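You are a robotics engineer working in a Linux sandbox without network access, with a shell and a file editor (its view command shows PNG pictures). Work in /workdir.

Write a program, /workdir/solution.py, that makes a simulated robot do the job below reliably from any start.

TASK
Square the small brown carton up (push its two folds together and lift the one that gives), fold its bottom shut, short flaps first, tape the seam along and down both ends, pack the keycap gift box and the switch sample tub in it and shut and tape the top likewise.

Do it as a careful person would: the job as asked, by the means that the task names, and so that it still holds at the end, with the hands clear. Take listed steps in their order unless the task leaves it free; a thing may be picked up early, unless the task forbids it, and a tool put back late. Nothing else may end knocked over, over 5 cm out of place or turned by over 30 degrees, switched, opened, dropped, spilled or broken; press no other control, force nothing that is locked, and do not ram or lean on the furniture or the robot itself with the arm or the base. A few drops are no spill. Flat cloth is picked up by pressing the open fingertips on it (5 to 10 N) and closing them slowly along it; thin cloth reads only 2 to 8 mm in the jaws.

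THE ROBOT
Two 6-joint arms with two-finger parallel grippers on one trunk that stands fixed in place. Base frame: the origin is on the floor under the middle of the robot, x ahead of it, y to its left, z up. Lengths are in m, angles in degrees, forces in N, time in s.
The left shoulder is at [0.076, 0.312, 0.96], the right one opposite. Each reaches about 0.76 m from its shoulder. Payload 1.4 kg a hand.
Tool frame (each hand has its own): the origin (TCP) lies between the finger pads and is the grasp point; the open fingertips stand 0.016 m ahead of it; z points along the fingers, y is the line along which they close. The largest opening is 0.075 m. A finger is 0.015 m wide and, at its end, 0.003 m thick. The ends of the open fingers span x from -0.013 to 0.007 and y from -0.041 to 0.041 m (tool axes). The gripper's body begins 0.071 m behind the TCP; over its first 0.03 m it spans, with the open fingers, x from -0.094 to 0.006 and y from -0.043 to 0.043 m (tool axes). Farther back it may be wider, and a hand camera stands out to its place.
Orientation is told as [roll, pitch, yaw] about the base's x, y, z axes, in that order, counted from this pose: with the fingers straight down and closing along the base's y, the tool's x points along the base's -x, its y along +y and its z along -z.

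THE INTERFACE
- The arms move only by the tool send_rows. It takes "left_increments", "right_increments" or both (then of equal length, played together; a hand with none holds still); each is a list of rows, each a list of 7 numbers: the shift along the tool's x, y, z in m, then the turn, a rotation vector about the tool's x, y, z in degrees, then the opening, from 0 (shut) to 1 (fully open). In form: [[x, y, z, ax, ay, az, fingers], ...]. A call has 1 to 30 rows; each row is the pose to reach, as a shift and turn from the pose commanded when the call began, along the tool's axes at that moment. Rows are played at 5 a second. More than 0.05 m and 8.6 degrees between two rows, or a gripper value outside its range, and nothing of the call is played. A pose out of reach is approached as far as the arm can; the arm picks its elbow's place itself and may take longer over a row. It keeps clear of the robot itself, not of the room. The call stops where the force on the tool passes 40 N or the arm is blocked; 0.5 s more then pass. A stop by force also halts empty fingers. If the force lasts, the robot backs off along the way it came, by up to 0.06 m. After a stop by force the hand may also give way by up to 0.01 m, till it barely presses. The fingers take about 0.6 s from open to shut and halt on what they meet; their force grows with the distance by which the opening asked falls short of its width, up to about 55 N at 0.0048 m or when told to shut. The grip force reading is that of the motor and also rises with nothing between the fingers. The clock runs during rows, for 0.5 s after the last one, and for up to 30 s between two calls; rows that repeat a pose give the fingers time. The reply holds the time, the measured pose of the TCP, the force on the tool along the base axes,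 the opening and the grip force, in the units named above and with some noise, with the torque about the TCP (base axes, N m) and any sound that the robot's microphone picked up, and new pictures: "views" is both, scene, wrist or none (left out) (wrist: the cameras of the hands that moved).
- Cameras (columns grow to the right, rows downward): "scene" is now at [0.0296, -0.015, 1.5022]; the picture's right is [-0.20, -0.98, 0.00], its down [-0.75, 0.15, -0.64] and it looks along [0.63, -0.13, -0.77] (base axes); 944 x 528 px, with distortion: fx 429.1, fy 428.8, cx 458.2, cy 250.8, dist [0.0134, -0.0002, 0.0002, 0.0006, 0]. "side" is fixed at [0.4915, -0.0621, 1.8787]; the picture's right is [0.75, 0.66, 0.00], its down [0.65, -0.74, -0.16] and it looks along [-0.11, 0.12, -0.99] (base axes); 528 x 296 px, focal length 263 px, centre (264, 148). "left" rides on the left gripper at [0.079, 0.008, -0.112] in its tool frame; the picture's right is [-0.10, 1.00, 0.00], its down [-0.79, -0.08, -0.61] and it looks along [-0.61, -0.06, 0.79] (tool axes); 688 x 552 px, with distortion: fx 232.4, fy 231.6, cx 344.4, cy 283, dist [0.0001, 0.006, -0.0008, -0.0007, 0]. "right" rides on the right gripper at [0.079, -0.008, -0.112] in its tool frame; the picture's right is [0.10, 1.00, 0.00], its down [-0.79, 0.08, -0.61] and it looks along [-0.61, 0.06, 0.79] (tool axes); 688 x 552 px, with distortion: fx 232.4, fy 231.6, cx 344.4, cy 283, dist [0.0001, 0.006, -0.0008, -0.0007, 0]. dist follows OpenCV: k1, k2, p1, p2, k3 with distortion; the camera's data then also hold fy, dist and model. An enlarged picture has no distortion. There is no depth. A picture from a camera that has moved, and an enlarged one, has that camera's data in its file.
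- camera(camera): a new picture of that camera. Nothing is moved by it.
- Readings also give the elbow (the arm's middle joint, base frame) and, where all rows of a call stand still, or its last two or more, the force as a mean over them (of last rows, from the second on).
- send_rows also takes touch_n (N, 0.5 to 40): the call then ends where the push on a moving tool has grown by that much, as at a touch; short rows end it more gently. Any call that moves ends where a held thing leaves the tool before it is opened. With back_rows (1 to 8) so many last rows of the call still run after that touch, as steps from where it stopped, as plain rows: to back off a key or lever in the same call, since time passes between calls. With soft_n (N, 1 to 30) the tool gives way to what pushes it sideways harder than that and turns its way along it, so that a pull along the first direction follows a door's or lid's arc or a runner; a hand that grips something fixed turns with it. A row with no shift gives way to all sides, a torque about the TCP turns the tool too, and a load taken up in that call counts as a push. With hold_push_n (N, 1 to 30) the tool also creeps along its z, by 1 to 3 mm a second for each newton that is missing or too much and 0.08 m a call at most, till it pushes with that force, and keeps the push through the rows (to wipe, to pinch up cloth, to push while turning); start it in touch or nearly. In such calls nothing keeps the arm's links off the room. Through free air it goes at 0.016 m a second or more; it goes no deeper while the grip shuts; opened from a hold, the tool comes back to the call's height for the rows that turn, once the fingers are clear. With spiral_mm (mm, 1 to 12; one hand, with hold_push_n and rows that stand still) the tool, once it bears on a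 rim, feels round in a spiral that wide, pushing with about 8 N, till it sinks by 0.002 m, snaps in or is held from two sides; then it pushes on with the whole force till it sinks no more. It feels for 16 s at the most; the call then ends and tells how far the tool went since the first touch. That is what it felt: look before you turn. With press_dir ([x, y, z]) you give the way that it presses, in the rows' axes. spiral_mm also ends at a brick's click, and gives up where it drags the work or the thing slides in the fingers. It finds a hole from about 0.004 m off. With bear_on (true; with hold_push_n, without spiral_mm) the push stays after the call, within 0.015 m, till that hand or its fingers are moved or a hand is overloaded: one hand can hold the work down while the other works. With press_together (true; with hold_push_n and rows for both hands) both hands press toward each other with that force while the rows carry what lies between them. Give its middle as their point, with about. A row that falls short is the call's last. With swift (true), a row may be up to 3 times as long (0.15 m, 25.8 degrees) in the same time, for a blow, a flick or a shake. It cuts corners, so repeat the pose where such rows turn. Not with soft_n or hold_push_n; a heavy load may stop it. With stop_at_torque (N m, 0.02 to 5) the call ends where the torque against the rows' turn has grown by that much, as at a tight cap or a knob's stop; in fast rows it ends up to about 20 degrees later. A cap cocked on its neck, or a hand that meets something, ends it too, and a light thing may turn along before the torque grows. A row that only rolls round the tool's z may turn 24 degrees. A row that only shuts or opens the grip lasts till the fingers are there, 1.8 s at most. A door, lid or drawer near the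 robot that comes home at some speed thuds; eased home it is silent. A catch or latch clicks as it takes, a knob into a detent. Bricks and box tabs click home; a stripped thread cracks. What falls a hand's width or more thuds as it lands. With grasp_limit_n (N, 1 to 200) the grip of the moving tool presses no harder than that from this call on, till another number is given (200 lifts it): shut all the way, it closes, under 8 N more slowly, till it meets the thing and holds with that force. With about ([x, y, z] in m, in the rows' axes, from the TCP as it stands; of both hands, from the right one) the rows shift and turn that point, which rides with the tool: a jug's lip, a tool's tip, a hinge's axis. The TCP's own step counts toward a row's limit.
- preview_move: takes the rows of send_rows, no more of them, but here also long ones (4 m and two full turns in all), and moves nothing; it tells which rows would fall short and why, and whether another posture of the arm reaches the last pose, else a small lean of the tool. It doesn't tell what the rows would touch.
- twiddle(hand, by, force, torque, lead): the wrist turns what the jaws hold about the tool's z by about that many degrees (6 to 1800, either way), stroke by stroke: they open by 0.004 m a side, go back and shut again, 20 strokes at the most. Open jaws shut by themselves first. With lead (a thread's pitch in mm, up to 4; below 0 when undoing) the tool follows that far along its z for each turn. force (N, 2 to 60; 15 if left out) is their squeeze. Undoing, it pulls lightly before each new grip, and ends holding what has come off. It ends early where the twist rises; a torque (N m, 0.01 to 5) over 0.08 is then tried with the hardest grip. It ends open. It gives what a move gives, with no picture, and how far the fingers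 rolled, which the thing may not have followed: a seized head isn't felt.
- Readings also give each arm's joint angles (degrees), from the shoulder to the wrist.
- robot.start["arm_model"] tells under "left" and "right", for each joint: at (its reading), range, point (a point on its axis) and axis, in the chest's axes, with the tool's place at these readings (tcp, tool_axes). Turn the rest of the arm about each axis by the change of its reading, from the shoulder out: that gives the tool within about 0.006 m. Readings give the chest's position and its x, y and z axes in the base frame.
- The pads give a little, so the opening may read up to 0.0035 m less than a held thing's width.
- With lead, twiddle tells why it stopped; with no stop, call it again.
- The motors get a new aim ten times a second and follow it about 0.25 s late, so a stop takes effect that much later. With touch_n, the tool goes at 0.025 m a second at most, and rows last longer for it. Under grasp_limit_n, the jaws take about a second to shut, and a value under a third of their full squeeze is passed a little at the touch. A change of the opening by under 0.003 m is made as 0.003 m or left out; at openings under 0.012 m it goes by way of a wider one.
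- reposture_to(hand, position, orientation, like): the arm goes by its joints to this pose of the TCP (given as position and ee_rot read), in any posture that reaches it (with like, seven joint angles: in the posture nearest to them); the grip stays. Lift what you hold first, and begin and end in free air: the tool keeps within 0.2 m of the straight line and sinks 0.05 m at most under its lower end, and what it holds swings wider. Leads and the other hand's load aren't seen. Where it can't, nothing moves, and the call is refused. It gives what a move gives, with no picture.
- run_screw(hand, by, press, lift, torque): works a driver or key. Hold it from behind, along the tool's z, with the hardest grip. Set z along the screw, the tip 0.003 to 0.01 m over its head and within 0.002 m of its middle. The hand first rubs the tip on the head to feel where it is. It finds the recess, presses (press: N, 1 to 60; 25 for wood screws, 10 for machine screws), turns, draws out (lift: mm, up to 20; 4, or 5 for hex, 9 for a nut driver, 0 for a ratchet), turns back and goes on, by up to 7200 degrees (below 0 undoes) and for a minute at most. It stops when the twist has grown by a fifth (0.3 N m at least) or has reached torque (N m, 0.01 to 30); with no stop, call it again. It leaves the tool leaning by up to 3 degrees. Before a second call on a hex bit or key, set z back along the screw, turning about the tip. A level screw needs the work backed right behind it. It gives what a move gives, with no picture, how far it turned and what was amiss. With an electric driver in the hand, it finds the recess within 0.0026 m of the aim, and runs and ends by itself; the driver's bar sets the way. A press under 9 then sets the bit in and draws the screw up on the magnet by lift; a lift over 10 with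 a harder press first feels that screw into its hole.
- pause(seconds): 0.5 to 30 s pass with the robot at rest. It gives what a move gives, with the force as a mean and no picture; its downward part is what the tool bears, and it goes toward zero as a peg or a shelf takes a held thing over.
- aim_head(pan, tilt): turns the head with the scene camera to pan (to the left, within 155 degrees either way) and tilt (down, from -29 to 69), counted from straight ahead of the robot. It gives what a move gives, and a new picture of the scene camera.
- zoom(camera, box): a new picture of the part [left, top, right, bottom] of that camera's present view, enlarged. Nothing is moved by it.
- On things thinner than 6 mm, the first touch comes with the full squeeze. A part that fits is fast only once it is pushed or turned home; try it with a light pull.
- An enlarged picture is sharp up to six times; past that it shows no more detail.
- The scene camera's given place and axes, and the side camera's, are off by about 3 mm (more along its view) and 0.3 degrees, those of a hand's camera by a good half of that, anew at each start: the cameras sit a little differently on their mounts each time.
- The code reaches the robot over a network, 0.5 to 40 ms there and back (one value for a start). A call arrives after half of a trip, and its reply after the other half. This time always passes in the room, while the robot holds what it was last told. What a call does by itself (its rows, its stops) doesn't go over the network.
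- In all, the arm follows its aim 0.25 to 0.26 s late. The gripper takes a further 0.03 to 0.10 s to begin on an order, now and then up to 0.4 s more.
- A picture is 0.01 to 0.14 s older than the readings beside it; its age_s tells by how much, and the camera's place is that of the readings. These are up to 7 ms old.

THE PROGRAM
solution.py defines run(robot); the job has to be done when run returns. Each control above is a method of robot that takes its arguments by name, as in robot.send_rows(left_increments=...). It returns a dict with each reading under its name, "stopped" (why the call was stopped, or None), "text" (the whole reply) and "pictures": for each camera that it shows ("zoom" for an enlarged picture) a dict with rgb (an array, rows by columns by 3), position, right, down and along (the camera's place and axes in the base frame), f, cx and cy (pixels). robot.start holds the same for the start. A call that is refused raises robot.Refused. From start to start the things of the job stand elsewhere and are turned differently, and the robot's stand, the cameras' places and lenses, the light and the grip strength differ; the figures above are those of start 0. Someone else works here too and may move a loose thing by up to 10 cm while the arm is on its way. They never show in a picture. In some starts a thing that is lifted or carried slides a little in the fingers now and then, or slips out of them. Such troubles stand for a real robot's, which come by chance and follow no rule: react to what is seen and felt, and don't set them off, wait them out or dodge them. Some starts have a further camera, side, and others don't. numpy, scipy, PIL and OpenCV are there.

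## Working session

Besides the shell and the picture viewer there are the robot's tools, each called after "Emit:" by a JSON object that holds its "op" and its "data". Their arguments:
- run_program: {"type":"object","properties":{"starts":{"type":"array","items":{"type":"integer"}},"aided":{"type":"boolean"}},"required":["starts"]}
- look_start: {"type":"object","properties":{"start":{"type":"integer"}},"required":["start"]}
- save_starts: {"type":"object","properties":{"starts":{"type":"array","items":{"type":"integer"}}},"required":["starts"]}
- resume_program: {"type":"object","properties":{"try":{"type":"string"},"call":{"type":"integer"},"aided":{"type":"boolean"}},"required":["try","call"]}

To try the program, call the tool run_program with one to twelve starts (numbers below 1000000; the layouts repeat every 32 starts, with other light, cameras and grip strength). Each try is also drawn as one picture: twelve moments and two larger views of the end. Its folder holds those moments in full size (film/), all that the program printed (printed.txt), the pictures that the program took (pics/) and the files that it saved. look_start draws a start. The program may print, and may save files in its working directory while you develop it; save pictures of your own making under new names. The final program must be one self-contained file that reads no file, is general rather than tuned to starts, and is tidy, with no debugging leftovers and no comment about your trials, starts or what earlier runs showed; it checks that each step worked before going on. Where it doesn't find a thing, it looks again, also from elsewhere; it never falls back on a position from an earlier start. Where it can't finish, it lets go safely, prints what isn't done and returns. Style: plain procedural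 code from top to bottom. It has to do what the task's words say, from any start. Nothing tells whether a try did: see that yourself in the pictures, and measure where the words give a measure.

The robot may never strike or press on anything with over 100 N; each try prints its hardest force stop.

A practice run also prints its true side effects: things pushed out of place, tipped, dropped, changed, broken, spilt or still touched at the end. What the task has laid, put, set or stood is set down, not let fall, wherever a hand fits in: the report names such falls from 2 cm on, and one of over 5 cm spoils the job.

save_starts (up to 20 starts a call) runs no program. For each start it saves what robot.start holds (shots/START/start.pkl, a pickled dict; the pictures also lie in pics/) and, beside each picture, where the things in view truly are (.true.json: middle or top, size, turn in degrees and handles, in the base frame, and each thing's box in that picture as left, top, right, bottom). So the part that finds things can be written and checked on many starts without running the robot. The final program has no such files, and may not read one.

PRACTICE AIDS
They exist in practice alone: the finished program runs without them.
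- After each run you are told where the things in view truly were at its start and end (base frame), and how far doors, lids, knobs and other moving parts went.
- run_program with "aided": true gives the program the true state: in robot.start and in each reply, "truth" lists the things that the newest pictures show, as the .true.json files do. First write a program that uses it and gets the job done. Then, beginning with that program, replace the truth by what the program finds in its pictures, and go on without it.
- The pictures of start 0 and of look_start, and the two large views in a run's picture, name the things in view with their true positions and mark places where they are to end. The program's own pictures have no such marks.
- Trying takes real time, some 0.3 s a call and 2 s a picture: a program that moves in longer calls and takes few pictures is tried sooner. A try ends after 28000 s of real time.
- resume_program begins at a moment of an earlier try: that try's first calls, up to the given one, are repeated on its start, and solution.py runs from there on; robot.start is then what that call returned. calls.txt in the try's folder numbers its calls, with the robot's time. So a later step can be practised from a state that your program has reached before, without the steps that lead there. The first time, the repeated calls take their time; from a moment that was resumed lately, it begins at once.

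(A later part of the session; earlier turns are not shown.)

```bash
cd /workdir; cat src/a_base.py src/e_run.py
```

```text
"""Squares a flat carton up, tapes its bottom, packs two things in it and tapes its top.

Lengths are in m, angles in degrees, forces in N. All places are those that the scene camera
sees; each arm is first calibrated against that camera. A pose is (position, axes, opening).
"""
import itertools
from types import SimpleNamespace

import cv2
import numpy as np
from scipy.spatial.transform import Rotation

HANDS = ('left', 'right')
SIDE = {'left': 1, 'right': -1}
UP = np.array([0., 0., 1.])
FINGERS_DOWN = np.diag([-1., 1., -1.])
TABLE = 0.74                    # height of the table top
FREE_DEPTH = 0.345              # from the table's edge to the leaflet stands

# The carton: half spacings of its walls, their height, the flaps' length, the board's thickness.
HALF_LENGTH, HALF_WIDTH, HEIGHT, FLAP, BOARD = 0.1118, 0.0768, 0.101, 0.075, 0.0035
SIZE = {'gift box': (0.11, 0.052, 0.036), 'tub': (0.053, 0.053, 0.042), 'gun': (0.307, 0.125, 0.058)}

# The arms: joint ranges and joint stiffness (N m per degree).
LOW = np.array([-148., -88, 2, -88, 2, -118])
HIGH = np.array([173., 118, 175, 88, 178, 118])
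STIFFNESS = np.array([4.5, 4, 4, 0.18, 0.19, 0.18])

S = SimpleNamespace()           # what is known of the robot and the table


class Trouble(Exception):
    """A step did not do what it should."""


def check(good, complaint):
    if not good:
        raise Trouble(complaint)


# ---------------------------------------------------------------- geometry

def vec(*values):
    return np.array(values, float)


def unit(v):
    return v / np.linalg.norm(v)


def sin(a):
    return np.sin(np.radians(a))


def cos(a):
    return np.cos(np.radians(a))


def rx(a):
    c, s = cos(a), sin(a)
    return np.array([[1, 0, 0], [0, c, -s], [0, s, c]])


def ry(a):
    c, s = cos(a), sin(a)
    return np.array([[c, 0, s], [0, 1, 0], [-s, 0, c]])


def rz(a):
    c, s = cos(a), sin(a)
    return np.array([[c, -s, 0], [s, c, 0], [0, 0, 1]])


def turn_by(rotvec):
    return Rotation.from_rotvec(rotvec, degrees=True).as_matrix()


def turn_of(R):
    return Rotation.from_matrix(R).as_rotvec(degrees=True)


def rpy(roll, pitch, yaw):
    return rz(yaw) @ ry(pitch) @ rx(roll) @ FINGERS_DOWN


def heading(a):
    return vec(cos(a), sin(a), 0)


def bearing(v):
    return np.degrees(np.arctan2(v[1], v[0]))


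def wrap(a, period=360):
    return (a + period / 2) % period - period / 2


def axes(z, x):
    """Axes with this z, and with x as near to the given one as may be."""
    z = unit(z)
    x = unit(x - z * (x @ z))
    return np.column_stack([x, np.cross(z, x), z])


def at(thing, z):
    return vec(thing.x, thing.y, z)


def changed(thing, **values):
    return SimpleNamespace(**{**vars(thing), **values})


# ---------------------------------------------------------------- the arms

def shoulder(hand):
    return vec(0.06, 0.3 * SIDE[hand], 0.96)


def drawn_pose(hand, q):
    """The tool's pose at these joint angles, for an arm that is just as drawn."""
    s = -SIDE[hand]
    upper, fore, pitch = 90 - q[1], 103.76 - q[1] - q[2], q[1] + q[2] + q[3] - 90
    wrist = vec(0.02 + 0.264 * cos(upper) + 0.2522 * cos(fore) + 0.074 * cos(pitch), 0,
                0.264 * sin(upper) + 0.2522 * sin(fore) - 0.074 * sin(pitch))
    B = rz(s * q[0]) @ ry(pitch) @ rz(s * (90 - q[4]))
    R = axes(B[:, 0], B @ vec(0, sin(s * q[5]), -cos(s * q[5])))
    return shoulder(hand) + rz(s * q[0]) @ wrist + R @ vec(0.044, 0, 0.1664), R


def drawn_angles(hand, p, R):
    """The inverse of drawn_pose; a pose too far off gives an elbow angle below its range."""
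    s = -SIDE[hand]
    wrist = p - R @ vec(0.044, 0, 0.1664) - shoulder(hand)
    Q = rz(bearing(wrist)).T @ R
    side = np.degrees(np.arcsin(np.clip(Q[1, 2], -1, 1)))
    pitch = wrap(bearing((Q[0, 2], -Q[2, 2])) - 65) + 65
    a, b = np.hypot(*wrist[:2]) - 0.074 * cos(pitch) - 0.02, wrist[2] + 0.074 * sin(pitch)
    d = np.clip(np.hypot(a, b), 0.02, 0.516)
    q1 = 90 - bearing((a, b)) - np.degrees(np.arccos((0.264**2 + d * d - 0.2522**2) / (0.528 * d)))
    q2 = 193.76 - np.degrees(np.arccos((0.264**2 + 0.2522**2 - d * d) / (0.528 * 0.2522)))
    q2 -= 1000 * max(0, np.hypot(a, b) - d)
    x = (ry(pitch) @ rz(side)).T @ Q[:, 0]
    return vec(s * bearing(wrist), q1, q2, pitch - q1 - q2 + 90, 90 - s * side, s * bearing((-x[2], x[1])))


def pose_at(hand, q):
    """The tool's true pose at these joint readings."""
    p, R = drawn_pose(hand, q + S.error[hand][:6])
    return p + S.error[hand][6:9], R


def angles(hand, pose):
    """The joint readings at which the tool truly has this pose."""
    return drawn_angles(hand, pose[0] - S.error[hand][6:9], pose[1]) - S.error[hand][:6]


def margin(hand, *poses):
    """Least angle that the poses leave to a joint's end or to the stretched elbow."""
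    q = np.array([angles(hand, pose) for pose in poses])
    return min((q - LOW).min(), (HIGH - q).min(), q[:, 2].min() - 20)


def jacobian(hand, q):
    """Shift (m) and turn (degrees) of the tool for one degree of each joint."""
    p, R = pose_at(hand, q)
    near = [pose_at(hand, q + 0.01 * step) for step in np.eye(6)]
    return 100 * np.column_stack([np.r_[p1 - p, turn_of(R1 @ R.T)] for p1, R1 in near])


def loaded(hand, pose, *loads):
    """What to command so that the soft arm stands at the pose while it exerts (force, point) loads."""
    q = angles(hand, pose)
    wrench = sum(np.r_[np.degrees(force), np.cross(point - pose[0], force)] for force, point in loads)
    return (*pose_at(hand, q + jacobian(hand, q).T @ wrench / STIFFNESS), pose[2])


def fingertips(hand, tip, R, force=np.zeros(3), opening=0):
    """The pose that has the fingertips at tip, pushing with this force."""
    return loaded(hand, (tip - 0.016 * R[:, 2], R, opening), (force, tip))


def leaned(hand, tip, R, spare=12):
    """R, leant away from the shoulder by as little as brings the fingertips well within reach."""
    axis = unit(np.cross(tip - shoulder(hand), UP))

    def reaches(lean):
        Q = turn_by(lean * axis) @ R
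        q = angles(hand, (tip - 0.016 * Q[:, 2], Q))
        return q[2] > 20 + spare and q[3] < HIGH[3] - spare / 2

    if reaches(0):
        return R
    least, most = 0, 60
    for _ in range(9):
        lean = (least + most) / 2
        least, most = (least, lean) if reaches(lean) else (lean, most)
    return turn_by(most * axis) @ R


def shifted(pose, by=0, back=0, opening=None):
    """The pose moved by a vector and drawn back along the fingers."""
    return pose[0] + by - back * pose[1][:, 2], pose[1], pose[2] if opening is None else opening


def raised(hand, pose, by):
    """The pose so much higher, leant as far as is needed to reach it."""
    p, R, opening = pose
    return p + by * UP, leaned(hand, p + by * UP + 0.016 * R[:, 2], R, 8), opening


def reading(hand):
    return np.array(S.reply[hand + '_position']), rpy(*S.reply[hand + '_ee_rot'])


def tool(hand):
    return pose_at(hand, drawn_angles(hand, *reading(hand)))


def tip_of(hand):
    p, R = tool(hand)
    return p + 0.016 * R[:, 2]


def jaws(hand):
    return S.reply[hand + '_opening']


# ---------------------------------------------------------------- moving

def call(control, **arguments):
    try:
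        reply = getattr(S.robot, control)(**arguments)
    except S.robot.Refused as refusal:
        raise Trouble(f'{control} was refused: {refusal}')
    if 'left_position' in reply:
        S.reply = reply
    S.heard += str(reply.get('heard'))
    return reply


def aim_of(hand):
    """The pose last commanded."""
    return (*pose_at(hand, drawn_angles(hand, *S.sent[hand])), S.opening[hand])


def send(rows, **options):
    """Plays rows of poses, as many for each hand."""
    for hand in rows:
        check(margin(hand, *rows[hand]) > -1, f'the {hand} hand cannot reach')
    for first in range(0, len(next(iter(rows.values()))), 30):
        increments, ends = {}, {}
        for hand in rows:
            p0, R0 = S.sent[hand]
            poses = [(*drawn_pose(hand, angles(hand, pose)), pose[2]) for pose in rows[hand][first:first + 30]]
            increments[hand + '_increments'] = [np.r_[R0.T @ (p - p0), turn_of(R0.T @ R), np.clip(opening, 0, 1)].tolist() for p, R, opening in poses]
            ends[hand] = poses[-1]
        reply = call('send_rows', **increments, **options)
        for hand, (p, R, opening) in ends.items():
            S.sent[hand], S.opening[hand] = (p, R), opening
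        if reply['stopped']:
            S.sent = {hand: reading(hand) for hand in HANDS}
            raise Trouble(f"a move was stopped ({reply['stopped']})")
        for hand in rows:
            if hand + ' hand out of reach' in reply['text']:
                (p, R), goal = reading(hand), S.sent[hand][0]
                near = np.linalg.norm(p - goal) < 0.015
                S.sent[hand] = goal if near else p, R
                check(near, f'the {hand} hand fell short')


def move(ways, step=0.03, turn=7, **options):
    """Moves one hand or both, in step, along straight lines through their lists of poses."""
    rows = {hand: [] for hand in ways}
    for goals in zip(*ways.values()):
        legs = [((rows[hand] or [aim_of(hand)])[-1], goal) for hand, goal in zip(ways, goals)]
        count = 1 + int(max(max(np.linalg.norm(b[0] - a[0]) / step,
                                np.linalg.norm(turn_of(b[1] @ a[1].T)) / turn) for a, b in legs))
        for hand, (a, b) in zip(ways, legs):
            rows[hand] += [(a[0] + k * (b[0] - a[0]), turn_by(k * turn_of(b[1] @ a[1].T)) @ a[1],
                            a[2] + k * (b[2] - a[2])) for k in np.arange(1, count + 1) / count]
    send(rows, **options)


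def set_jaws(hand, opening, **options):
    send({hand: [shifted(aim_of(hand), opening=opening)]}, **options)


def balls(hand, pose, laden=True):
    """Balls (x, y, z, radius) that stand for the hand, what it holds and the arm."""
    p, R, opening = pose
    half = 0.0375 * opening
    own = [(-0.044, 0, -0.125, 0.036), (0.085, 0, -0.118, 0.02), (0.055, 0, -0.125, 0.01), (0.025, 0, -0.132, 0.01)]
    for s in (-1, 1):
        own += [(-0.003, s * (half + 0.0015), 0.014, 0.002)] + [(x, s * 0.035, -0.086, 0.018) for x in (-0.008, -0.044, -0.08)]
        own += [(x, s * min(0.043, half + 0.003 + 0.02 * k), 0.016 - 0.087 * k, 0)
                for k in (0.3, 0.6, 1) for x in (0.006, -0.013 - 0.081 * k)]
    own = np.array(own + (S.load[hand] if laden else []))
    q = angles(hand, pose)
    fore, pitch = 103.76 - q[1] - q[2], q[1] + q[2] + q[3] - 90
    elbow = vec(0.02 + 0.264 * sin(q[1]), 0, 0.264 * cos(q[1]))
    wrist = elbow + 0.2522 * vec(cos(fore), 0, sin(fore))
    bend = elbow + 0.06 * vec(cos(fore + 76), 0, sin(fore + 76))
    arm = [(*(wrist + ry(pitch) @ vec(0.074, 0, z)), 0.041) for z in (0, 0.05)] + [(*elbow, 0.055)]
    arm += [(*(bend + k * (wrist - bend)), 0.043) for k in np.linspace(0, 1, 7)]
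    arm = np.array(arm + [(*(k * elbow), 0.042) for k in (0.5, 0.67, 0.83)])
    return np.vstack([np.c_[p + own[:, :3] @ R.T, own[:, 3]],
                      np.c_[shoulder(hand) + arm[:, :3] @ rz(-SIDE[hand] * q[0]).T, arm[:, 3]]])


def gap_between(a, b):
    return (np.linalg.norm(a[:, None, :3] - b[None, :, :3], axis=2) - a[:, None, 3] - b[None, :, 3]).min()


def gap_to_block(a, middle, yaw, half):
    d = abs((a[:, :3] - middle) @ rz(yaw)) - half
    return (np.linalg.norm(np.maximum(d, 0), axis=1) + np.minimum(d.max(axis=1), 0) - a[:, 3]).min()


def block_of(name):
    """A block (middle, yaw, half size) round one of the things on the table."""
    thing = S.things[name]
    if name != 'carton':
        return at(thing, TABLE + SIZE[name][2] / 2), thing.yaw, np.array(SIZE[name]) / 2
    corners = np.vstack(carton_faces(thing)) @ rz(thing.yaw)
    return rz(thing.yaw) @ (corners.max(axis=0) + corners.min(axis=0)) / 2, thing.yaw, np.ptp(corners, axis=0) / 2


def blocks(but=()):
    """The table, the leaflet stands, the robot's plate and post, and the loose things."""
    low = max([S.edge + FREE_DEPTH] + [thing.x + 0.045 for thing in S.things.values()])
    steps = ((S.edge, 0.66, TABLE), (low, TABLE, 0.8), (low + 0.025, 0.8, 0.87), (S.edge + 0.395, 0.87, 0.965), (S.edge + 0.38, 0.965, 1.005))
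    fixed = [(vec(x + 0.5, 0, (foot + top) / 2), 0, vec(0.5, 2, (top - foot) / 2)) for x, foot, top in steps]
    fixed += [(vec(0, 0, 0.85), 0, vec(0.155, 0.41, 0.043)), (vec(-0.042, 0, 1.3), 0, vec(0.027, 0.027, 0.4))]
    return fixed + [block_of(name) for name in S.things if name not in but]


def other(hand):
    return HANDS[hand == 'left']


def travel(hand, goal, but=()):
    """Takes the hand to the goal by its joints, clear of the room and of the other arm."""
    check(margin(hand, goal) > 0, f'the {hand} hand cannot reach')
    start, obstacles, other_arm = aim_of(hand), blocks(but), balls(other(hand), aim_of(other(hand)))
    ends = [angles(hand, start), angles(hand, goal)]

    def clearance(pose):
        a = balls(hand, (*pose[:2], max(start[2], goal[2])))
        return min(gap_between(a, other_arm) - 0.02, *(gap_to_block(a, *block) for block in obstacles))

    tight = [(pose[0], clearance(pose) - 0.003) for pose in (start, goal)]

    def free(q0, q1):
        poses = (pose_at(hand, q) for q in np.linspace(q0, q1, int(abs(q1 - q0).max() / 4) + 2)[1:])
        return all(clearance(pose) > min(0.03, *(gap + 0.15 * np.linalg.norm(pose[0] - p) for p, gap in tight))
                   and margin(hand, pose) > -1 for pose in poses)

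    way = ends if free(*ends) else None
    trees, chance = [[ends[0]], [ends[1]]], np.random.default_rng(0)
    for i in range(400):
        if way is not None:
            break
        k = i % 2
        q = ends[k] + (0.3 + 0.01 * i) * (vec(0, -18, 4, 0, 0, 0) + chance.normal(size=6) * vec(10, 12, 15, 15, 12, 8))
        q = np.clip(q, np.maximum(LOW + 6, [-90, -90, 26, -90, 0, -180]), HIGH - 6)
        if free(ends[k], q):
            trees[k].append(q)
            way = next(([ends[k], q, far, ends[1 - k]][::1 - 2 * k] for far in trees[1 - k][:8] if free(q, far)), None)
    check(way is not None, f'there is no free way for the {hand} hand')
    rows = []
    for q0, q1 in zip(way, way[1:]):
        pace = max(np.linalg.norm((jacobian(hand, q) @ (q1 - q0) / vec(*[0.04] * 3, *[7.5] * 3)).reshape(2, 3), axis=1).max()
                   for q in np.linspace(q0, q1, 5))
        rows += [pose_at(hand, q) for q in np.linspace(q0, q1, int(pace) + 2)[1:]]
    send({hand: [(*pose, np.interp(i, [-1, min(2, len(rows) - 1)], [start[2], goal[2]])) for i, pose in enumerate(rows)]})
    if not S.load[hand] and np.linalg.norm(tool(hand)[0] - goal[0]) > 0.009:
        S.sent[hand] = reading(hand)
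        move({hand: [goal]}, step=0.01)


def park(*hands):
    """Takes the hands out of the scene camera's way."""
    for hand in hands:
        goal = vec(0.17, 0.58 * SIDE[hand], 1.03), rpy(0, -10, 65 * SIDE[hand]), S.opening[hand]
        if np.linalg.norm(aim_of(hand)[0] - goal[0]) > 0.03:
            travel(hand, goal)


def aside(hand):
    return SIDE[hand] * aim_of(hand)[0][1] > 0.39 and aim_of(hand)[0][2] > 1


def stand_by(*hands):
    """Takes the hands up and aside, clear of the carton."""
    for hand in hands:
        if not aside(hand):
            travel(hand, (vec(0.3, 0.42 * SIDE[hand], 1.02), rpy(0, -12, 15 * SIDE[hand]), S.opening[hand]))
# ---------------------------------------------------------------- the job

STEPS = (('looking round', survey),
         ('making room', make_room),
         ('squaring the carton up', square_up),
         ('standing the carton bottom up', stand_up),
         ("folding the bottom's short flaps", fold_short_flaps),
         ('turning the carton for taping', turn_for_taping),
         ('turning the tape gun', ready_gun),
         ('shutting and taping the bottom', shut_and_tape),
         ('tipping the carton over', tip_over),
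         ('standing the carton upright', stand_up),
         ('packing the gift box', pack_gift_box),
         ('packing the tub', pack_tub),
         ("folding the top's short flaps", fold_short_flaps),
         ('turning the carton for taping', turn_for_taping),
         ('shutting and taping the top', shut_and_tape),
         ('putting the tape gun back', put_gun_back))


def over_carton(hand):
    return gap_to_block(np.array([[*tip_of(hand)[:2], TABLE + 0.05, 0]]), *block_of('carton')) < -0.025


def set_down(hand):
    """Puts the gun or an item back where it was taken, or lowers the carton."""
    p, R, _ = aim = aim_of(hand)
    if S.held[hand] == 'gun':
        move({hand: [raised(hand, aim, 0.08)]}, step=0.01)
        lay_gun_down()
    elif S.held[hand] in ITEMS:
        if over_carton(hand):
            move({hand: [raised(hand, aim, max(0, TABLE + 0.22 - p[2]))]}, step=0.012)
        put_down(S.held[hand], S.taken_at)
    else:
        drop = min(p[2] + R[2] @ ball[:3] for ball in S.load[hand]) - TABLE
        move({hand: [shifted(aim, -max(drop, 0) * UP)]}, step=0.01)


def back_away(hand):
    """Opens the jaws if they grip, and draws the hand back along its fingers till it is clear."""
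    if S.held[hand] or jaws(hand) > 0.075 * S.opening[hand] + 0.002:
        release(hand, 0.82)
    for step in range(8):
        if aside(hand) or step > 1 and clearance(hand, aim_of(hand)) > 0.015:
            break
        way = [raised(hand, shifted(aim_of(hand), back=back), up) for back, up in ((0.03, 0.005), (0.015, 0.025), (0, 0.03))]
        move({hand: [max(way, key=lambda pose: min(2, margin(hand, pose)))]}, step=0.015)


def let_go():
    """Sets down what the hands hold and takes them away."""
    call('pause', seconds=2)
    name, (x, y, _) = S.held['left'], tip_of('left')
    if name in ITEMS and not holds('left'):
        S.things[name] = changed(S.things[name], x=x, y=y)
        if S.way_in and over_carton('left'):
            del S.things[name]      # it has slipped into the carton
    laden = [hand for hand in HANDS if holds(hand)]
    actions = list(itertools.product((back_away, stand_by), (hand for hand in HANDS if hand not in laden)))
    for action, hand in actions + list(itertools.product((set_down, back_away, stand_by), laden)):
        try:
            action(hand)
        except Trouble as trouble:
            print(f'While letting go: {trouble}.')


def attempt(words, step):
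    for S.tries in range(4):
        try:
            step()
            return True
        except Trouble as trouble:
            print(f'While {words}: {trouble}.')
            let_go()
    return False


def begin(robot):
    S.robot, S.reply, S.heard, S.things, S.edge = robot, robot.start, '', {}, 0.2
    S.gun_home = S.tape = S.way_in = None
    S.error = {hand: np.zeros(14) for hand in HANDS}
    S.sent = {hand: reading(hand) for hand in HANDS}
    S.opening = {hand: min(1, jaws(hand) / 0.075) for hand in HANDS}
    S.held, S.load, S.least = dict.fromkeys(HANDS), {hand: [] for hand in HANDS}, dict.fromkeys(HANDS, 0)


def run(robot):
    begin(robot)
    for done, (words, step) in enumerate(STEPS):
        if not attempt(words, step):
            print('Not done: ' + ', '.join(words for words, _ in STEPS[done:]) + '.')
            return
    print('The carton is packed and taped shut.')
```

```bash
cd /workdir; cat src/b_vision.py
```

```text
# ---------------------------------------------------------------- models of the things

FLAPS = ('far', 'left', 'near', 'right')
ROLLER, ROLL = vec(0.142, -0.050, 0), vec(0.036, 0.009, 0)      # in the gun's axes, from its middle

# Tints, log(red / green) and log(green / blue), counted from the table's, and their spread.
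TINTS = {'card': (0.015, 0.05, 0.1), 'green': (-0.26, -0.03, 0.09),
         'white': (-0.16, -0.2, 0.07), 'teal': (-0.95, -0.2, 0.3)}


def carton_frame(carton):
    """Middle and axes of the carton: x across it, y along it, z toward the flaps being worked on."""
    if carton.lying:
        return at(carton, TABLE + BOARD + 0.075 * sin(carton.shear)), rz(carton.yaw) @ ry(-90)
    return at(carton, TABLE + (0.053 if carton.sealed else 0.1265)), rz(carton.yaw)


def hinge(carton, flap):
    """The middle of a flap's crease and the way toward the carton's inside."""
    middle, M = carton_frame(carton)
    across, s = vec(sin(carton.shear), -cos(carton.shear), 0), 1 if flap in ('far', 'left') else -1
    if flap in ('far', 'near'):
        return middle + M @ (s * HALF_WIDTH * across + HEIGHT / 2 * UP), -s * M[:, 0]
    return middle + M @ vec(0, s * HALF_LENGTH, HEIGHT / 2 - 0.004), -s * M @ np.cross(UP, across)


def carton_faces(carton):
    """Inner and outer faces of the four walls and the eight flaps."""
    middle, M = carton_frame(carton)
    a, b = 0.075 * vec(sin(carton.shear), -cos(carton.shear), 0), vec(0, 0.11, 0)
    panels = []
    for flap, centre, along in zip(FLAPS, (a, b, -a, -b), (b, -a, -b, a)):
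        out = unit(vec(along[1], -along[0], 0))
        centre, crease = centre + BOARD / 2 * out, HEIGHT / 2 - 0.004 * (flap in ('left', 'right'))
        panels.append((centre - crease * UP, along, 2 * crease * UP, out))
        for up, angle in ((UP, getattr(carton, flap)), (-UP, 90 * carton.sealed)):
            c, s = cos(angle), sin(angle)
            panels.append((centre + crease * up, along - 0.0025 * unit(along), 0.076 * (c * up - s * out), c * out + s * up))
    foot, along, rise, out = np.array(panels).transpose(1, 0, 2)
    quads = np.stack([foot - along, foot + along, foot + along + rise, foot - along + rise], axis=1)
    return middle + np.concatenate([quads + s * BOARD / 2 * out[:, None] for s in (1, -1)]) @ M.T


def disc(middle, radius):
    return [middle + radius * heading(a) for a in np.arange(0, 360, 22.5)]


def model(name, thing):
    """The thing's faces (an array of flat polygons) and the tint that they should show."""
    if name == 'carton':
        return carton_faces(thing), 'card'
    corners = np.array([[-1, -1, 0], [1, -1, 0], [1, 1, 0], [-1, 1, 0]])
    if name == 'gift box':
        foot = corners * SIZE[name] / 2
        top = foot + SIZE[name][2] * UP
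        faces, tint = [top] + [[foot[i - 1], foot[i], top[i], top[i - 1]] for i in range(4)], 'green'
    elif name == 'tub':
        faces, tint = [disc(SIZE[name][2] * UP, SIZE[name][0] / 2)], 'white'
    else:
        grip = vec(-0.0895, -0.0155, 0.046) + corners * vec(0.0635, 0.01, 0)
        handle = np.vstack([np.linspace(grip[i - 1], grip[i], 4, endpoint=False) for i in range(4)])
        faces, tint = [handle, disc(ROLL + 0.055 * UP, 0.0375), disc(ROLLER + 0.057 * UP, 0.012)], 'teal'
    return at(thing, TABLE) + np.array(faces) @ rz(thing.yaw).T, tint


# ---------------------------------------------------------------- seeing

def project(picture, points):
    d = points - picture['position']
    depth = np.maximum(d @ picture['along'], 0.01)
    x, y = np.clip(d @ picture['right'] / depth, -4, 4), np.clip(d @ picture['down'] / depth, -4, 4)
    if picture.get('dist') is not None:
        k1, k2, p1, p2, k3 = picture['dist']
        r2 = x * x + y * y
        gain = 1 + r2 * (k1 + r2 * (k2 + r2 * k3))
        x, y = x * gain + 2 * p1 * x * y + p2 * (r2 + 2 * x * x), y * gain + p1 * (r2 + 2 * y * y) + 2 * p2 * x * y
    return np.stack([picture['cx'] + picture['f'] * x, picture['cy'] + picture.get('fy', picture['f']) * y], axis=-1)


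def colours(picture, blur):
    """Brightness and the two tints, as logarithms."""
    red, green, blue = cv2.split(np.log(cv2.GaussianBlur(picture['rgb'].astype(np.float32), (0, 0), blur) + 4))
    return np.dstack([green, red - green, green - blue])


def lookup(image, uv):
    """Row and column of the pixels at uv; what is outside falls on the border."""
    return np.clip(uv[..., 1] + 0.5, 0, image.shape[0] - 1).astype(int), np.clip(uv[..., 0] + 0.5, 0, image.shape[1] - 1).astype(int)


def ground(xs, ys):
    return np.stack(np.meshgrid(xs, ys, [TABLE], indexing='ij'), axis=-1)[:, :, 0]


def studied(picture):
    """Adds to a picture the distance to the next edge of each of 12 directions, and its tints."""
    image = colours(picture, 1.0) * np.float32([1, 2, 2])
    gx, gy = (cv2.Sobel(image, cv2.CV_32F, *d, scale=1 / 8) for d in ((1, 0), (0, 1)))
    c2, s2 = (gx * gx - gy * gy).sum(axis=2), 2 * (gx * gy).sum(axis=2)
    strength, normal = np.hypot(c2, s2)**0.5, np.arctan2(s2, c2) / 2
    low = max(0.006, 2 * np.median(strength))
    edges = cv2.Canny(*(np.int16(4000 * strength * f(normal)) for f in (np.cos, np.sin)), 4000 * low, 8000 * low, L2gradient=True)
    way = np.degrees(normal) + 90
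    distance = [cv2.distanceTransform(np.uint8((edges == 0) | (abs(wrap(way - 15 * k, 180)) > 16)), cv2.DIST_L2, 3) for k in range(12)]
    tint = colours(picture, 2.0)[..., 1:]
    table = lookup(tint, project(picture, ground(S.edge + np.arange(0.02, FREE_DEPTH, 0.01), np.arange(-0.5, 0.4, 0.01))))
    wood = tint[table][(tint[table] > 0.06).all(axis=2) & (picture['shown'][table] > 0)]
    check(len(wood) > 10, 'the table is not to be seen')
    return {**picture, 'distance': np.dstack(distance), 'tint': tint - np.median(wood, axis=0)}


def likeness(picture, tint):
    """From -1 to 1: how well each pixel matches a tint."""
    if tint not in picture:
        d = picture['tint'] - np.float32(TINTS[tint][:2])
        picture[tint] = 2 * np.exp(-(d * d).sum(axis=2) / TINTS[tint][2]**2 / 2) - 1
    return picture[tint]


def samples(picture, faces, reach):
    """Visible points of the faces' edges (with direction and length) and insides (with area), in pixels."""
    eye, middle = picture['position'], faces.mean(axis=1)
    k = (np.arange(32 // faces.shape[1]) + 0.5)[:, None] / (32 // faces.shape[1])
    rim = faces[:, :, None] + k * (np.roll(faces, -1, axis=1) - faces)[:, :, None]
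    points = np.stack([middle[:, None, None] + part * (rim - middle[:, None, None]) for part in (1, 0.5, 0.87)])
    corner = project(picture, faces) @ [1, 1j]
    side = np.roll(corner, -1, axis=1) - corner
    area = abs(((corner - corner.mean(axis=1, keepdims=True)).conj() * side).imag) / 4
    rays = (points - eye).reshape(-1, 3)
    normal = np.cross(faces[:, 0] - middle, faces[:, 1] - middle)
    behind = abs(rays @ normal.T) > 1.001 * abs(((middle - eye) * normal).sum(axis=1))
    turn = (rays @ np.cross(faces - eye, np.roll(faces, -1, axis=1) - eye).transpose(1, 2, 0)) > 0
    seen = ~(behind & (turn.all(axis=0) | ~turn.any(axis=0))).any(axis=1).reshape(points.shape[:-1])
    side, area = (np.repeat(v[..., None] / len(k), len(k), axis=2) for v in (side, area))
    rim, side = rim[seen[0]], side[seen[0]] + 1e-6
    # Edges that fall on one another in the picture count as one.
    spot, length = np.complex64(project(picture, rim) @ [1, 1j]), abs(side)
    back = np.complex64(length / side)
    off = (spot - spot[:, None]) * back[:, None]
    i, j = np.nonzero((abs(off.imag) < 2.5 * reach) & (abs(off.real) < length.max(initial=0)))
    shared = np.clip((length[i] + length[j]) / 2 - abs(off.real[i, j]), 0, np.minimum(length[i], length[j]))
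    crowd = np.bincount(i, shared / (1 + (off.imag[i, j] / reach)**4) * (abs((back[i] / back[j]).imag) < 0.3), len(rim)) / length
    way = np.round(np.angle(side, deg=True) / 15).astype(int) % 12
    return (rim, way, length / crowd), (points[1:][seen[1:]], np.stack([area, area])[seen[1:]])


def agreement(picture, name, thing, reach, shifts=np.zeros((1, 3))):
    """For each shift of the thing: a score, the share that is in view, and how well its edges and its tint fit."""
    faces, tint = model(name, thing)
    (rim, way, length), (inside, area) = samples(picture, faces, reach)
    rim, inside = (lookup(picture['rgb'], project(picture, points + shifts[:, None])) for points in (rim, inside))
    on_rim, on_face = picture['shown'][rim] * length, picture['shown'][inside] * area
    edges = (on_rim / (1 + (picture['distance'][(*rim, way)] / reach)**2)).sum(axis=1)
    colour = (on_face * likeness(picture, tint)[inside]).sum(axis=1)
    on_rim, on_face = on_rim.sum(axis=1) + 1, on_face.sum(axis=1) + 1
    score = edges - 0.3 * on_rim + 1.5 * colour / np.sqrt(area.sum())
    return score, on_rim / length.sum(), edges / on_rim, (1 + colour / on_face) / 2


def altered(thing, key, value):
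    """The thing with one measure changed; the shear leaves the upper wall, which is best seen, in its place."""
    slide = 0.075 * (cos(value) - cos(thing.shear)) if key == 'shear' else 0
    x, y, _ = at(thing, 0) + slide * heading(thing.yaw + 90)
    return changed(thing, **{'x': x, 'y': y, key: value})


def refined(picture, name, thing, free, reaches):
    """Climbs to the best values of the thing's free measures."""
    pixel = np.linalg.norm(at(thing, TABLE) - picture['position']) / picture['f']
    lever = {'x': 1, 'y': 1, 'yaw': np.radians(SIZE.get(name, (0.25,))[0] / 2)}
    for reach in reaches:
        best = agreement(picture, name, thing, reach)[0][0]
        for _ in range(6):
            before = best
            for key in free:
                step = 0.4 * reach * pixel / lever.get(key, np.radians(FLAP))
                for s in (step, -step):
                    trial = altered(thing, key, getattr(thing, key) + s)
                    score = agreement(picture, name, trial, reach)[0][0]
                    if score > best:
                        thing, best = trial, score
                        break
            if best == before:
                break
    score, in_view, edges, colour = (v[0] for v in agreement(picture, name, thing, 2))
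    return changed(thing, score=score, in_view=in_view, edges=edges, colour=colour)


def fit(picture, name, guess, window, turn, spans={}):
    """The thing's best pose within a window (x, y) and a turn of the guess; spans has its other measures' ranges."""
    pixel = np.linalg.norm(at(guess, TABLE) - picture['position']) / picture['f']
    pitch = 0.01 if name == 'carton' else 0.006
    shifts = ground(*(np.arange(-(w // pitch), w // pitch + 1) * pitch for w in window)).reshape(-1, 3) * vec(1, 1, 0)
    trials = []
    shapes = [guess] + [changed(guess, shear=shear) for shear in np.arange(*spans.get('shear', (0, 0)), 8)]
    for shape, by in itertools.product(shapes, np.linspace(-turn, turn, 1 + 2 * int(turn / (8 if name == 'gift box' else 4)))):
        scores = agreement(picture, name, changed(shape, yaw=guess.yaw + by), 0.7 * pitch / pixel, shifts)[0]
        x, y, _ = at(guess, 0) + shifts[scores.argmax()]
        trials.append(changed(shape, x=x, y=y, yaw=guess.yaw + by, score=scores.max()))
    pose = ('x', 'y') + ('yaw',) * (turn > 0) + ('shear',) * ('shear' in spans)
    trials = [refined(picture, name, trial, pose, (5, 3)) for trial in sorted(trials, key=lambda t: -t.score)[:4]]
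    thing = max(trials, key=lambda t: t.score)
    for reach in (4, 2):
        for key, (low, high) in spans.items():
            trials = [altered(thing, key, value) for value in np.arange(low, high, reach)]
            thing = max(trials + [thing], key=lambda t: agreement(picture, name, t, reach)[0][0])
        thing = refined(picture, name, thing, dict.fromkeys(pose + tuple(spans)), (reach, reach / 2))
    return thing


def plain_to_see(name, thing):
    edges, colour = (0.38, 0.45) if name == 'carton' else (0.6, max(0.05, 0.93 - thing.edges))
    return thing.in_view > 0.4 and thing.edges > edges and thing.colour > colour


def table_edge(picture):
    """How far ahead the table begins: the farthest long step from its dark side up to its top."""
    xs = np.arange(0.2, 0.5, 0.001)
    light = colours(picture, 1.0)[lookup(picture['rgb'], project(picture, ground(xs, np.arange(-0.5, 0.5, 0.01))))][..., 0]
    steps = np.flatnonzero(np.percentile(light[6:] - light[:-6], 55, axis=1) > 0.25)
    check(len(steps), "the table's edge is not to be seen")
    return xs[steps[-1]]


def scene_picture(point, half):
    """An enlarged picture of the scene camera that reaches so far to either side of the point."""
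    height, width = S.head['rgb'].shape[:2]
    dx = min(width / 2, half * S.head['f'] / np.linalg.norm(point - S.head['position']))
    span = vec(dx, dx * height / width)
    middle = np.clip(project(S.head, point), span, vec(width, height) - span)
    picture = call('zoom', camera='scene', box=np.r_[middle - span, middle + span].tolist())['pictures']['zoom']
    shown = np.pad(np.ones(np.array(picture['rgb'].shape[:2]) - 6, np.uint8), 3)
    for hand in HANDS:
        arm = balls(hand, (*tool(hand), S.opening[hand]))
        spots = project(picture, arm[:, :3]).astype(np.int32)
        radii = (arm[:, 3] + 0.006) * picture['f'] / np.linalg.norm(arm[:, :3] - picture['position'], axis=1)
        cv2.fillConvexPoly(shown, cv2.convexHull(spots[:24]), 0)
        for spot, radius in zip(spots.tolist(), radii):
            cv2.circle(shown, spot, int(radius), 0, -1)
    return {**picture, 'shown': shown}


def wrist_picture(hand):
    """A picture of the hand's camera; what the hand itself covers does not count as shown."""
    picture = call('camera', camera=hand)['pictures'][hand]
    v, u = np.indices(np.array(picture['rgb'].shape[:2]) - 6)
    shown = (v < 235) | (abs(u - 344) > np.interp(v, [235, 350, 440, 470], [100, 215, 200, 140]))
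    return {**picture, 'shown': np.pad(np.uint8(shown), 3), 'reading': reading(hand)}


def corrected(hand, picture, slack=np.zeros(6)):
    """A wrist camera's picture with the camera where it truly was."""
    (p0, R0), error = picture['reading'], S.error[hand]
    p, R = pose_at(hand, drawn_angles(hand, p0, R0))
    p, R = p + slack[:3] + R @ error[9:12], turn_by(slack[3:] + np.r_[error[12:], 0]) @ R
    turned = {key: R @ R0.T @ picture[key] for key in ('right', 'down', 'along')}
    return {**picture, **turned, 'position': p + R @ R0.T @ (picture['position'] - p0), 'tool': p}


def sighting(name, hand=None, turn=16, **spans):
    """The thing as the scene camera or a hand's camera shows it near where it is believed to be, else None."""
    guess = S.things[name]
    picture = corrected(hand, wrist_picture(hand)) if hand else scene_picture(at(guess, TABLE + 0.05), 0.42)
    thing = fit(studied(picture), name, guess, (0.115, 0.115), {'tub': 0, 'gift box': 88}.get(name, turn), spans)
    return thing if plain_to_see(name, thing) else None


def find(name, **spans):
    """Looks for a thing with the scene camera; failing that, again with the arms away, then with a hand's camera."""
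    thing = sighting(name, **spans)
    if thing is None or thing.in_view < 0.6:
        park(*HANDS)
        thing = sighting(name, turn=48, **spans)
    if thing is None:
        hand = HANDS[int(S.things[name].y < 0)]
        way = bearing(at(S.things[name], 0) - shoulder(hand))
        travel(hand, (shoulder(hand) + 0.27 * heading(way) + 0.05 * UP, rpy(0, -8, way), S.opening[hand]))
        thing = sighting(name, hand, turn=48, **spans)
    check(thing, f'the {name} is not to be seen')
    S.things[name] = thing
    return thing


def seen_inside(carton, name, guess):
    """An item on the open carton's floor, as the scene camera shows it between the flaps, else None."""
    picture = studied(scene_picture(at(carton, TABLE + 0.05), 0.42))
    mouth = project(picture, carton_faces(carton)[1:12:3, 2:].reshape(-1, 3)).astype(np.int32)
    picture['shown'] &= cv2.erode(cv2.fillConvexPoly(np.zeros_like(picture['shown']), cv2.convexHull(mouth), 1), np.ones((17, 17), np.uint8))
    picture['position'] = picture['position'] - 2 * BOARD * UP
    thing = max((fit(picture, name, guess, window, 8) for window in ((0, 0), (0.04, 0.04))), key=lambda thing: thing.edges)
    return thing if plain_to_see(name, thing) else None


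def recognise(*guesses):
    """Which of several guesses at the carton's shape and place the scene camera bears out best."""
    picture = studied(scene_picture(at(guesses[0], TABLE + 0.05), 0.42))
    S.things['carton'] = max((fit(picture, 'carton', guess, (0.115, 0.115), 24) for guess in guesses), key=lambda thing: thing.edges)
    return S.things['carton']


def apart(a, b):
    return np.hypot(a.x - b.x, a.y - b.y)


def check_unmoved(name):
    thing = sighting(name)
    if thing and apart(thing, S.things[name]) > 0.012:
        S.things[name] = thing
        raise Trouble(f'the {name} has been moved')


# ---------------------------------------------------------------- calibrating the arms

def from_above(picture, points):
    """The picture laid onto a grid of points, and where it has something to show."""
    uv, rays = project(picture, points), points - picture['position']
    shown = (picture['shown'][lookup(picture['rgb'], uv)] > 0) & (-rays[..., 2] > 0.3 * np.linalg.norm(rays, axis=2))
    return cv2.remap(picture['colours'], np.float32(uv), None, cv2.INTER_LINEAR) * np.float32([1, 3, 2]), shown


def detail(image, shown):
    """The image's detail of a few pixels' size, with its contrast evened out."""
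    weight = np.float32(shown)[..., None]

    def blur(a, size):
        a, w = (cv2.GaussianBlur(b, (0, 0), size).reshape(b.shape) for b in (a * weight, weight))
        return a / (w + 1e-4)

    band = blur(image, 1.6) - blur(image, 5)
    return band / np.sqrt(blur((band * band).sum(axis=2, keepdims=True), 7) + 0.0004)


def mismatch(view, points, seen, shown):
    """Normal equations for the shift and turn that lay a wrist picture on the scene camera's, and how well they match."""
    image, both = from_above(view, points)
    both &= shown
    a, b = detail(seen, both), detail(image, both)
    use = cv2.erode(np.uint8(both), np.ones((5, 5), np.uint8)) > 0
    use[1::2] = False
    slope = np.stack(np.gradient(a + b, axis=(0, 1)), axis=3)[use] / (2 * (points[1, 0, 0] - points[0, 0, 0]))
    rays = (points[use] - view['position'])[:, None]
    moved = np.eye(6)[:, :3] + np.cross(np.radians(np.eye(6)[:, 3:]), (points[use] - view['tool'])[:, None])
    weight = 0.6 / (1 + cv2.GaussianBlur(((a - b)**2).sum(axis=2), (0, 0), 4)[use, None] / 0.3)
    J = (weight[..., None] * slope @ (moved - rays * moved[..., 2:] / rays[..., 2:])[..., :2].transpose(0, 2, 1)).reshape(-1, 6)
    a, b = a[use], b[use]
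    return J.T @ J, J.T @ (weight * (b - a)).ravel(), (a * b).sum() / np.sqrt((a * a).sum() * (b * b).sum() + 1e-9)


def solve_error(hand, views, scene):
    """Finds the arm's error: joint offsets, shift, the camera's shift on its mount and a common tilt of the views.

    Each view has some slack of its own besides. Gives how well the pictures then match."""
    carton = S.things['carton']
    prior = 1 / np.repeat([0.7, 2.5, 4, 0.012, 0.002, 0.4], [3, 2, 1, 3, 3, 2])**2
    firmness, slack = np.diag(1 / np.repeat([0.001, 0.25], 3)**2), np.zeros((len(views), 6))
    links = [np.c_[jacobian(hand, drawn_angles(hand, *view['reading'])), np.eye(6)[:, :3],
                   np.eye(6)[:, :3] @ view['reading'][1], np.eye(6)[:, 3:5]] for view in views]
    views, scene = [{**view, 'colours': colours(view, 0.6)} for view in views], {**scene, 'colours': colours(scene, 1.2)}
    for pitch in (0.012, 0.008, 0.005, 0.003, 0.002, 0.0013):
        points = ground(np.arange(S.edge - 0.04, S.edge + FREE_DEPTH, pitch), carton.y + np.arange(-0.3, 0.36, pitch))
        x, y, _ = ((points - at(carton, 0)) @ rz(carton.yaw)).transpose(2, 0, 1)
        on_carton = (abs(x) < 0.127) & (abs(y) < 0.186)
        points[..., 2] += on_carton * np.interp(y, [0.035, 0.185], [0.0125, 0.007])
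        seen, shown = from_above(scene, points)
        shown &= on_carton | (points[..., 0] > S.edge + 0.004)
        for _ in range(8):
            H, g, match = map(np.array, zip(*(mismatch(corrected(hand, view, own), points, seen, shown)
                                              for view, own in zip(views, slack))))
            give, pull, T = np.linalg.inv(H + firmness), g - slack @ firmness, np.array(links)
            step = np.linalg.solve(np.einsum('vij,vik->jk', T, (H - H @ give @ H) @ T) + np.diag(prior),
                                   np.einsum('vij,vi->j', T, g - (H @ give @ pull[..., None])[..., 0]) - prior * S.error[hand])
            slack += (give @ (pull[..., None] - H @ T @ step[:, None]))[..., 0]
            S.error[hand] = S.error[hand] + step
            if abs(step[:6]).max() < 25 * pitch:
                break
    return np.median(match)


def viewpoints(hand, count=8):
    """Poses, as unlike as may be, from which the hand's camera sees most of the flat carton."""
    carton, chance, poses = S.things['carton'], np.random.default_rng(0), []
    marks = at(carton, TABLE) + ground([-0.125, 0, 0.125], np.linspace(-0.185, 0.185, 5))[..., :2] @ rz(carton.yaw)[:, :2].T
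    obstacles, other_arm = blocks(), balls(other(hand), aim_of(other(hand)))
    for _ in range(4000):
        p = chance.uniform((0.25, -0.3, 0.82), (0.5, 0.15, 1.0))
        R = rpy(chance.uniform(-45, 45), chance.uniform(-45, 10), bearing(p - shoulder(hand))) @ rz(chance.uniform(-100, 100))
        x, y, z = ((marks.reshape(-1, 3) - p) @ R - vec(0.079, 0, -0.112)).dot(ry(-37.6)).T
        if len(poses) < 50 and ((abs(y) < 1.4 * z) & (x < 1.1 * z) & (x > -0.2 * z - 0.5 * abs(y))).sum() > 8 and margin(hand, (p, R)) > 8:
            arm = balls(hand, (p, R, 1))
            if min(gap_between(arm, other_arm), *(gap_to_block(arm, *block) for block in obstacles)) > 0.06:
                poses.append((p, R, 1))
    check(len(poses) > count, f'the {hand} hand has no view of the carton')
    q = np.array([angles(hand, pose) for pose in poses])
    unlike, chosen = np.linalg.norm((q[:, None] - q) * vec(2, 1.5, 1.5, 1, 1, 0.6), axis=2), [0]
    while len(chosen) < count:
        chosen.append(unlike[chosen].min(axis=0).argmax())
    return [poses[i] for i in sorted(chosen, key=lambda i: q[i, 5])]
```

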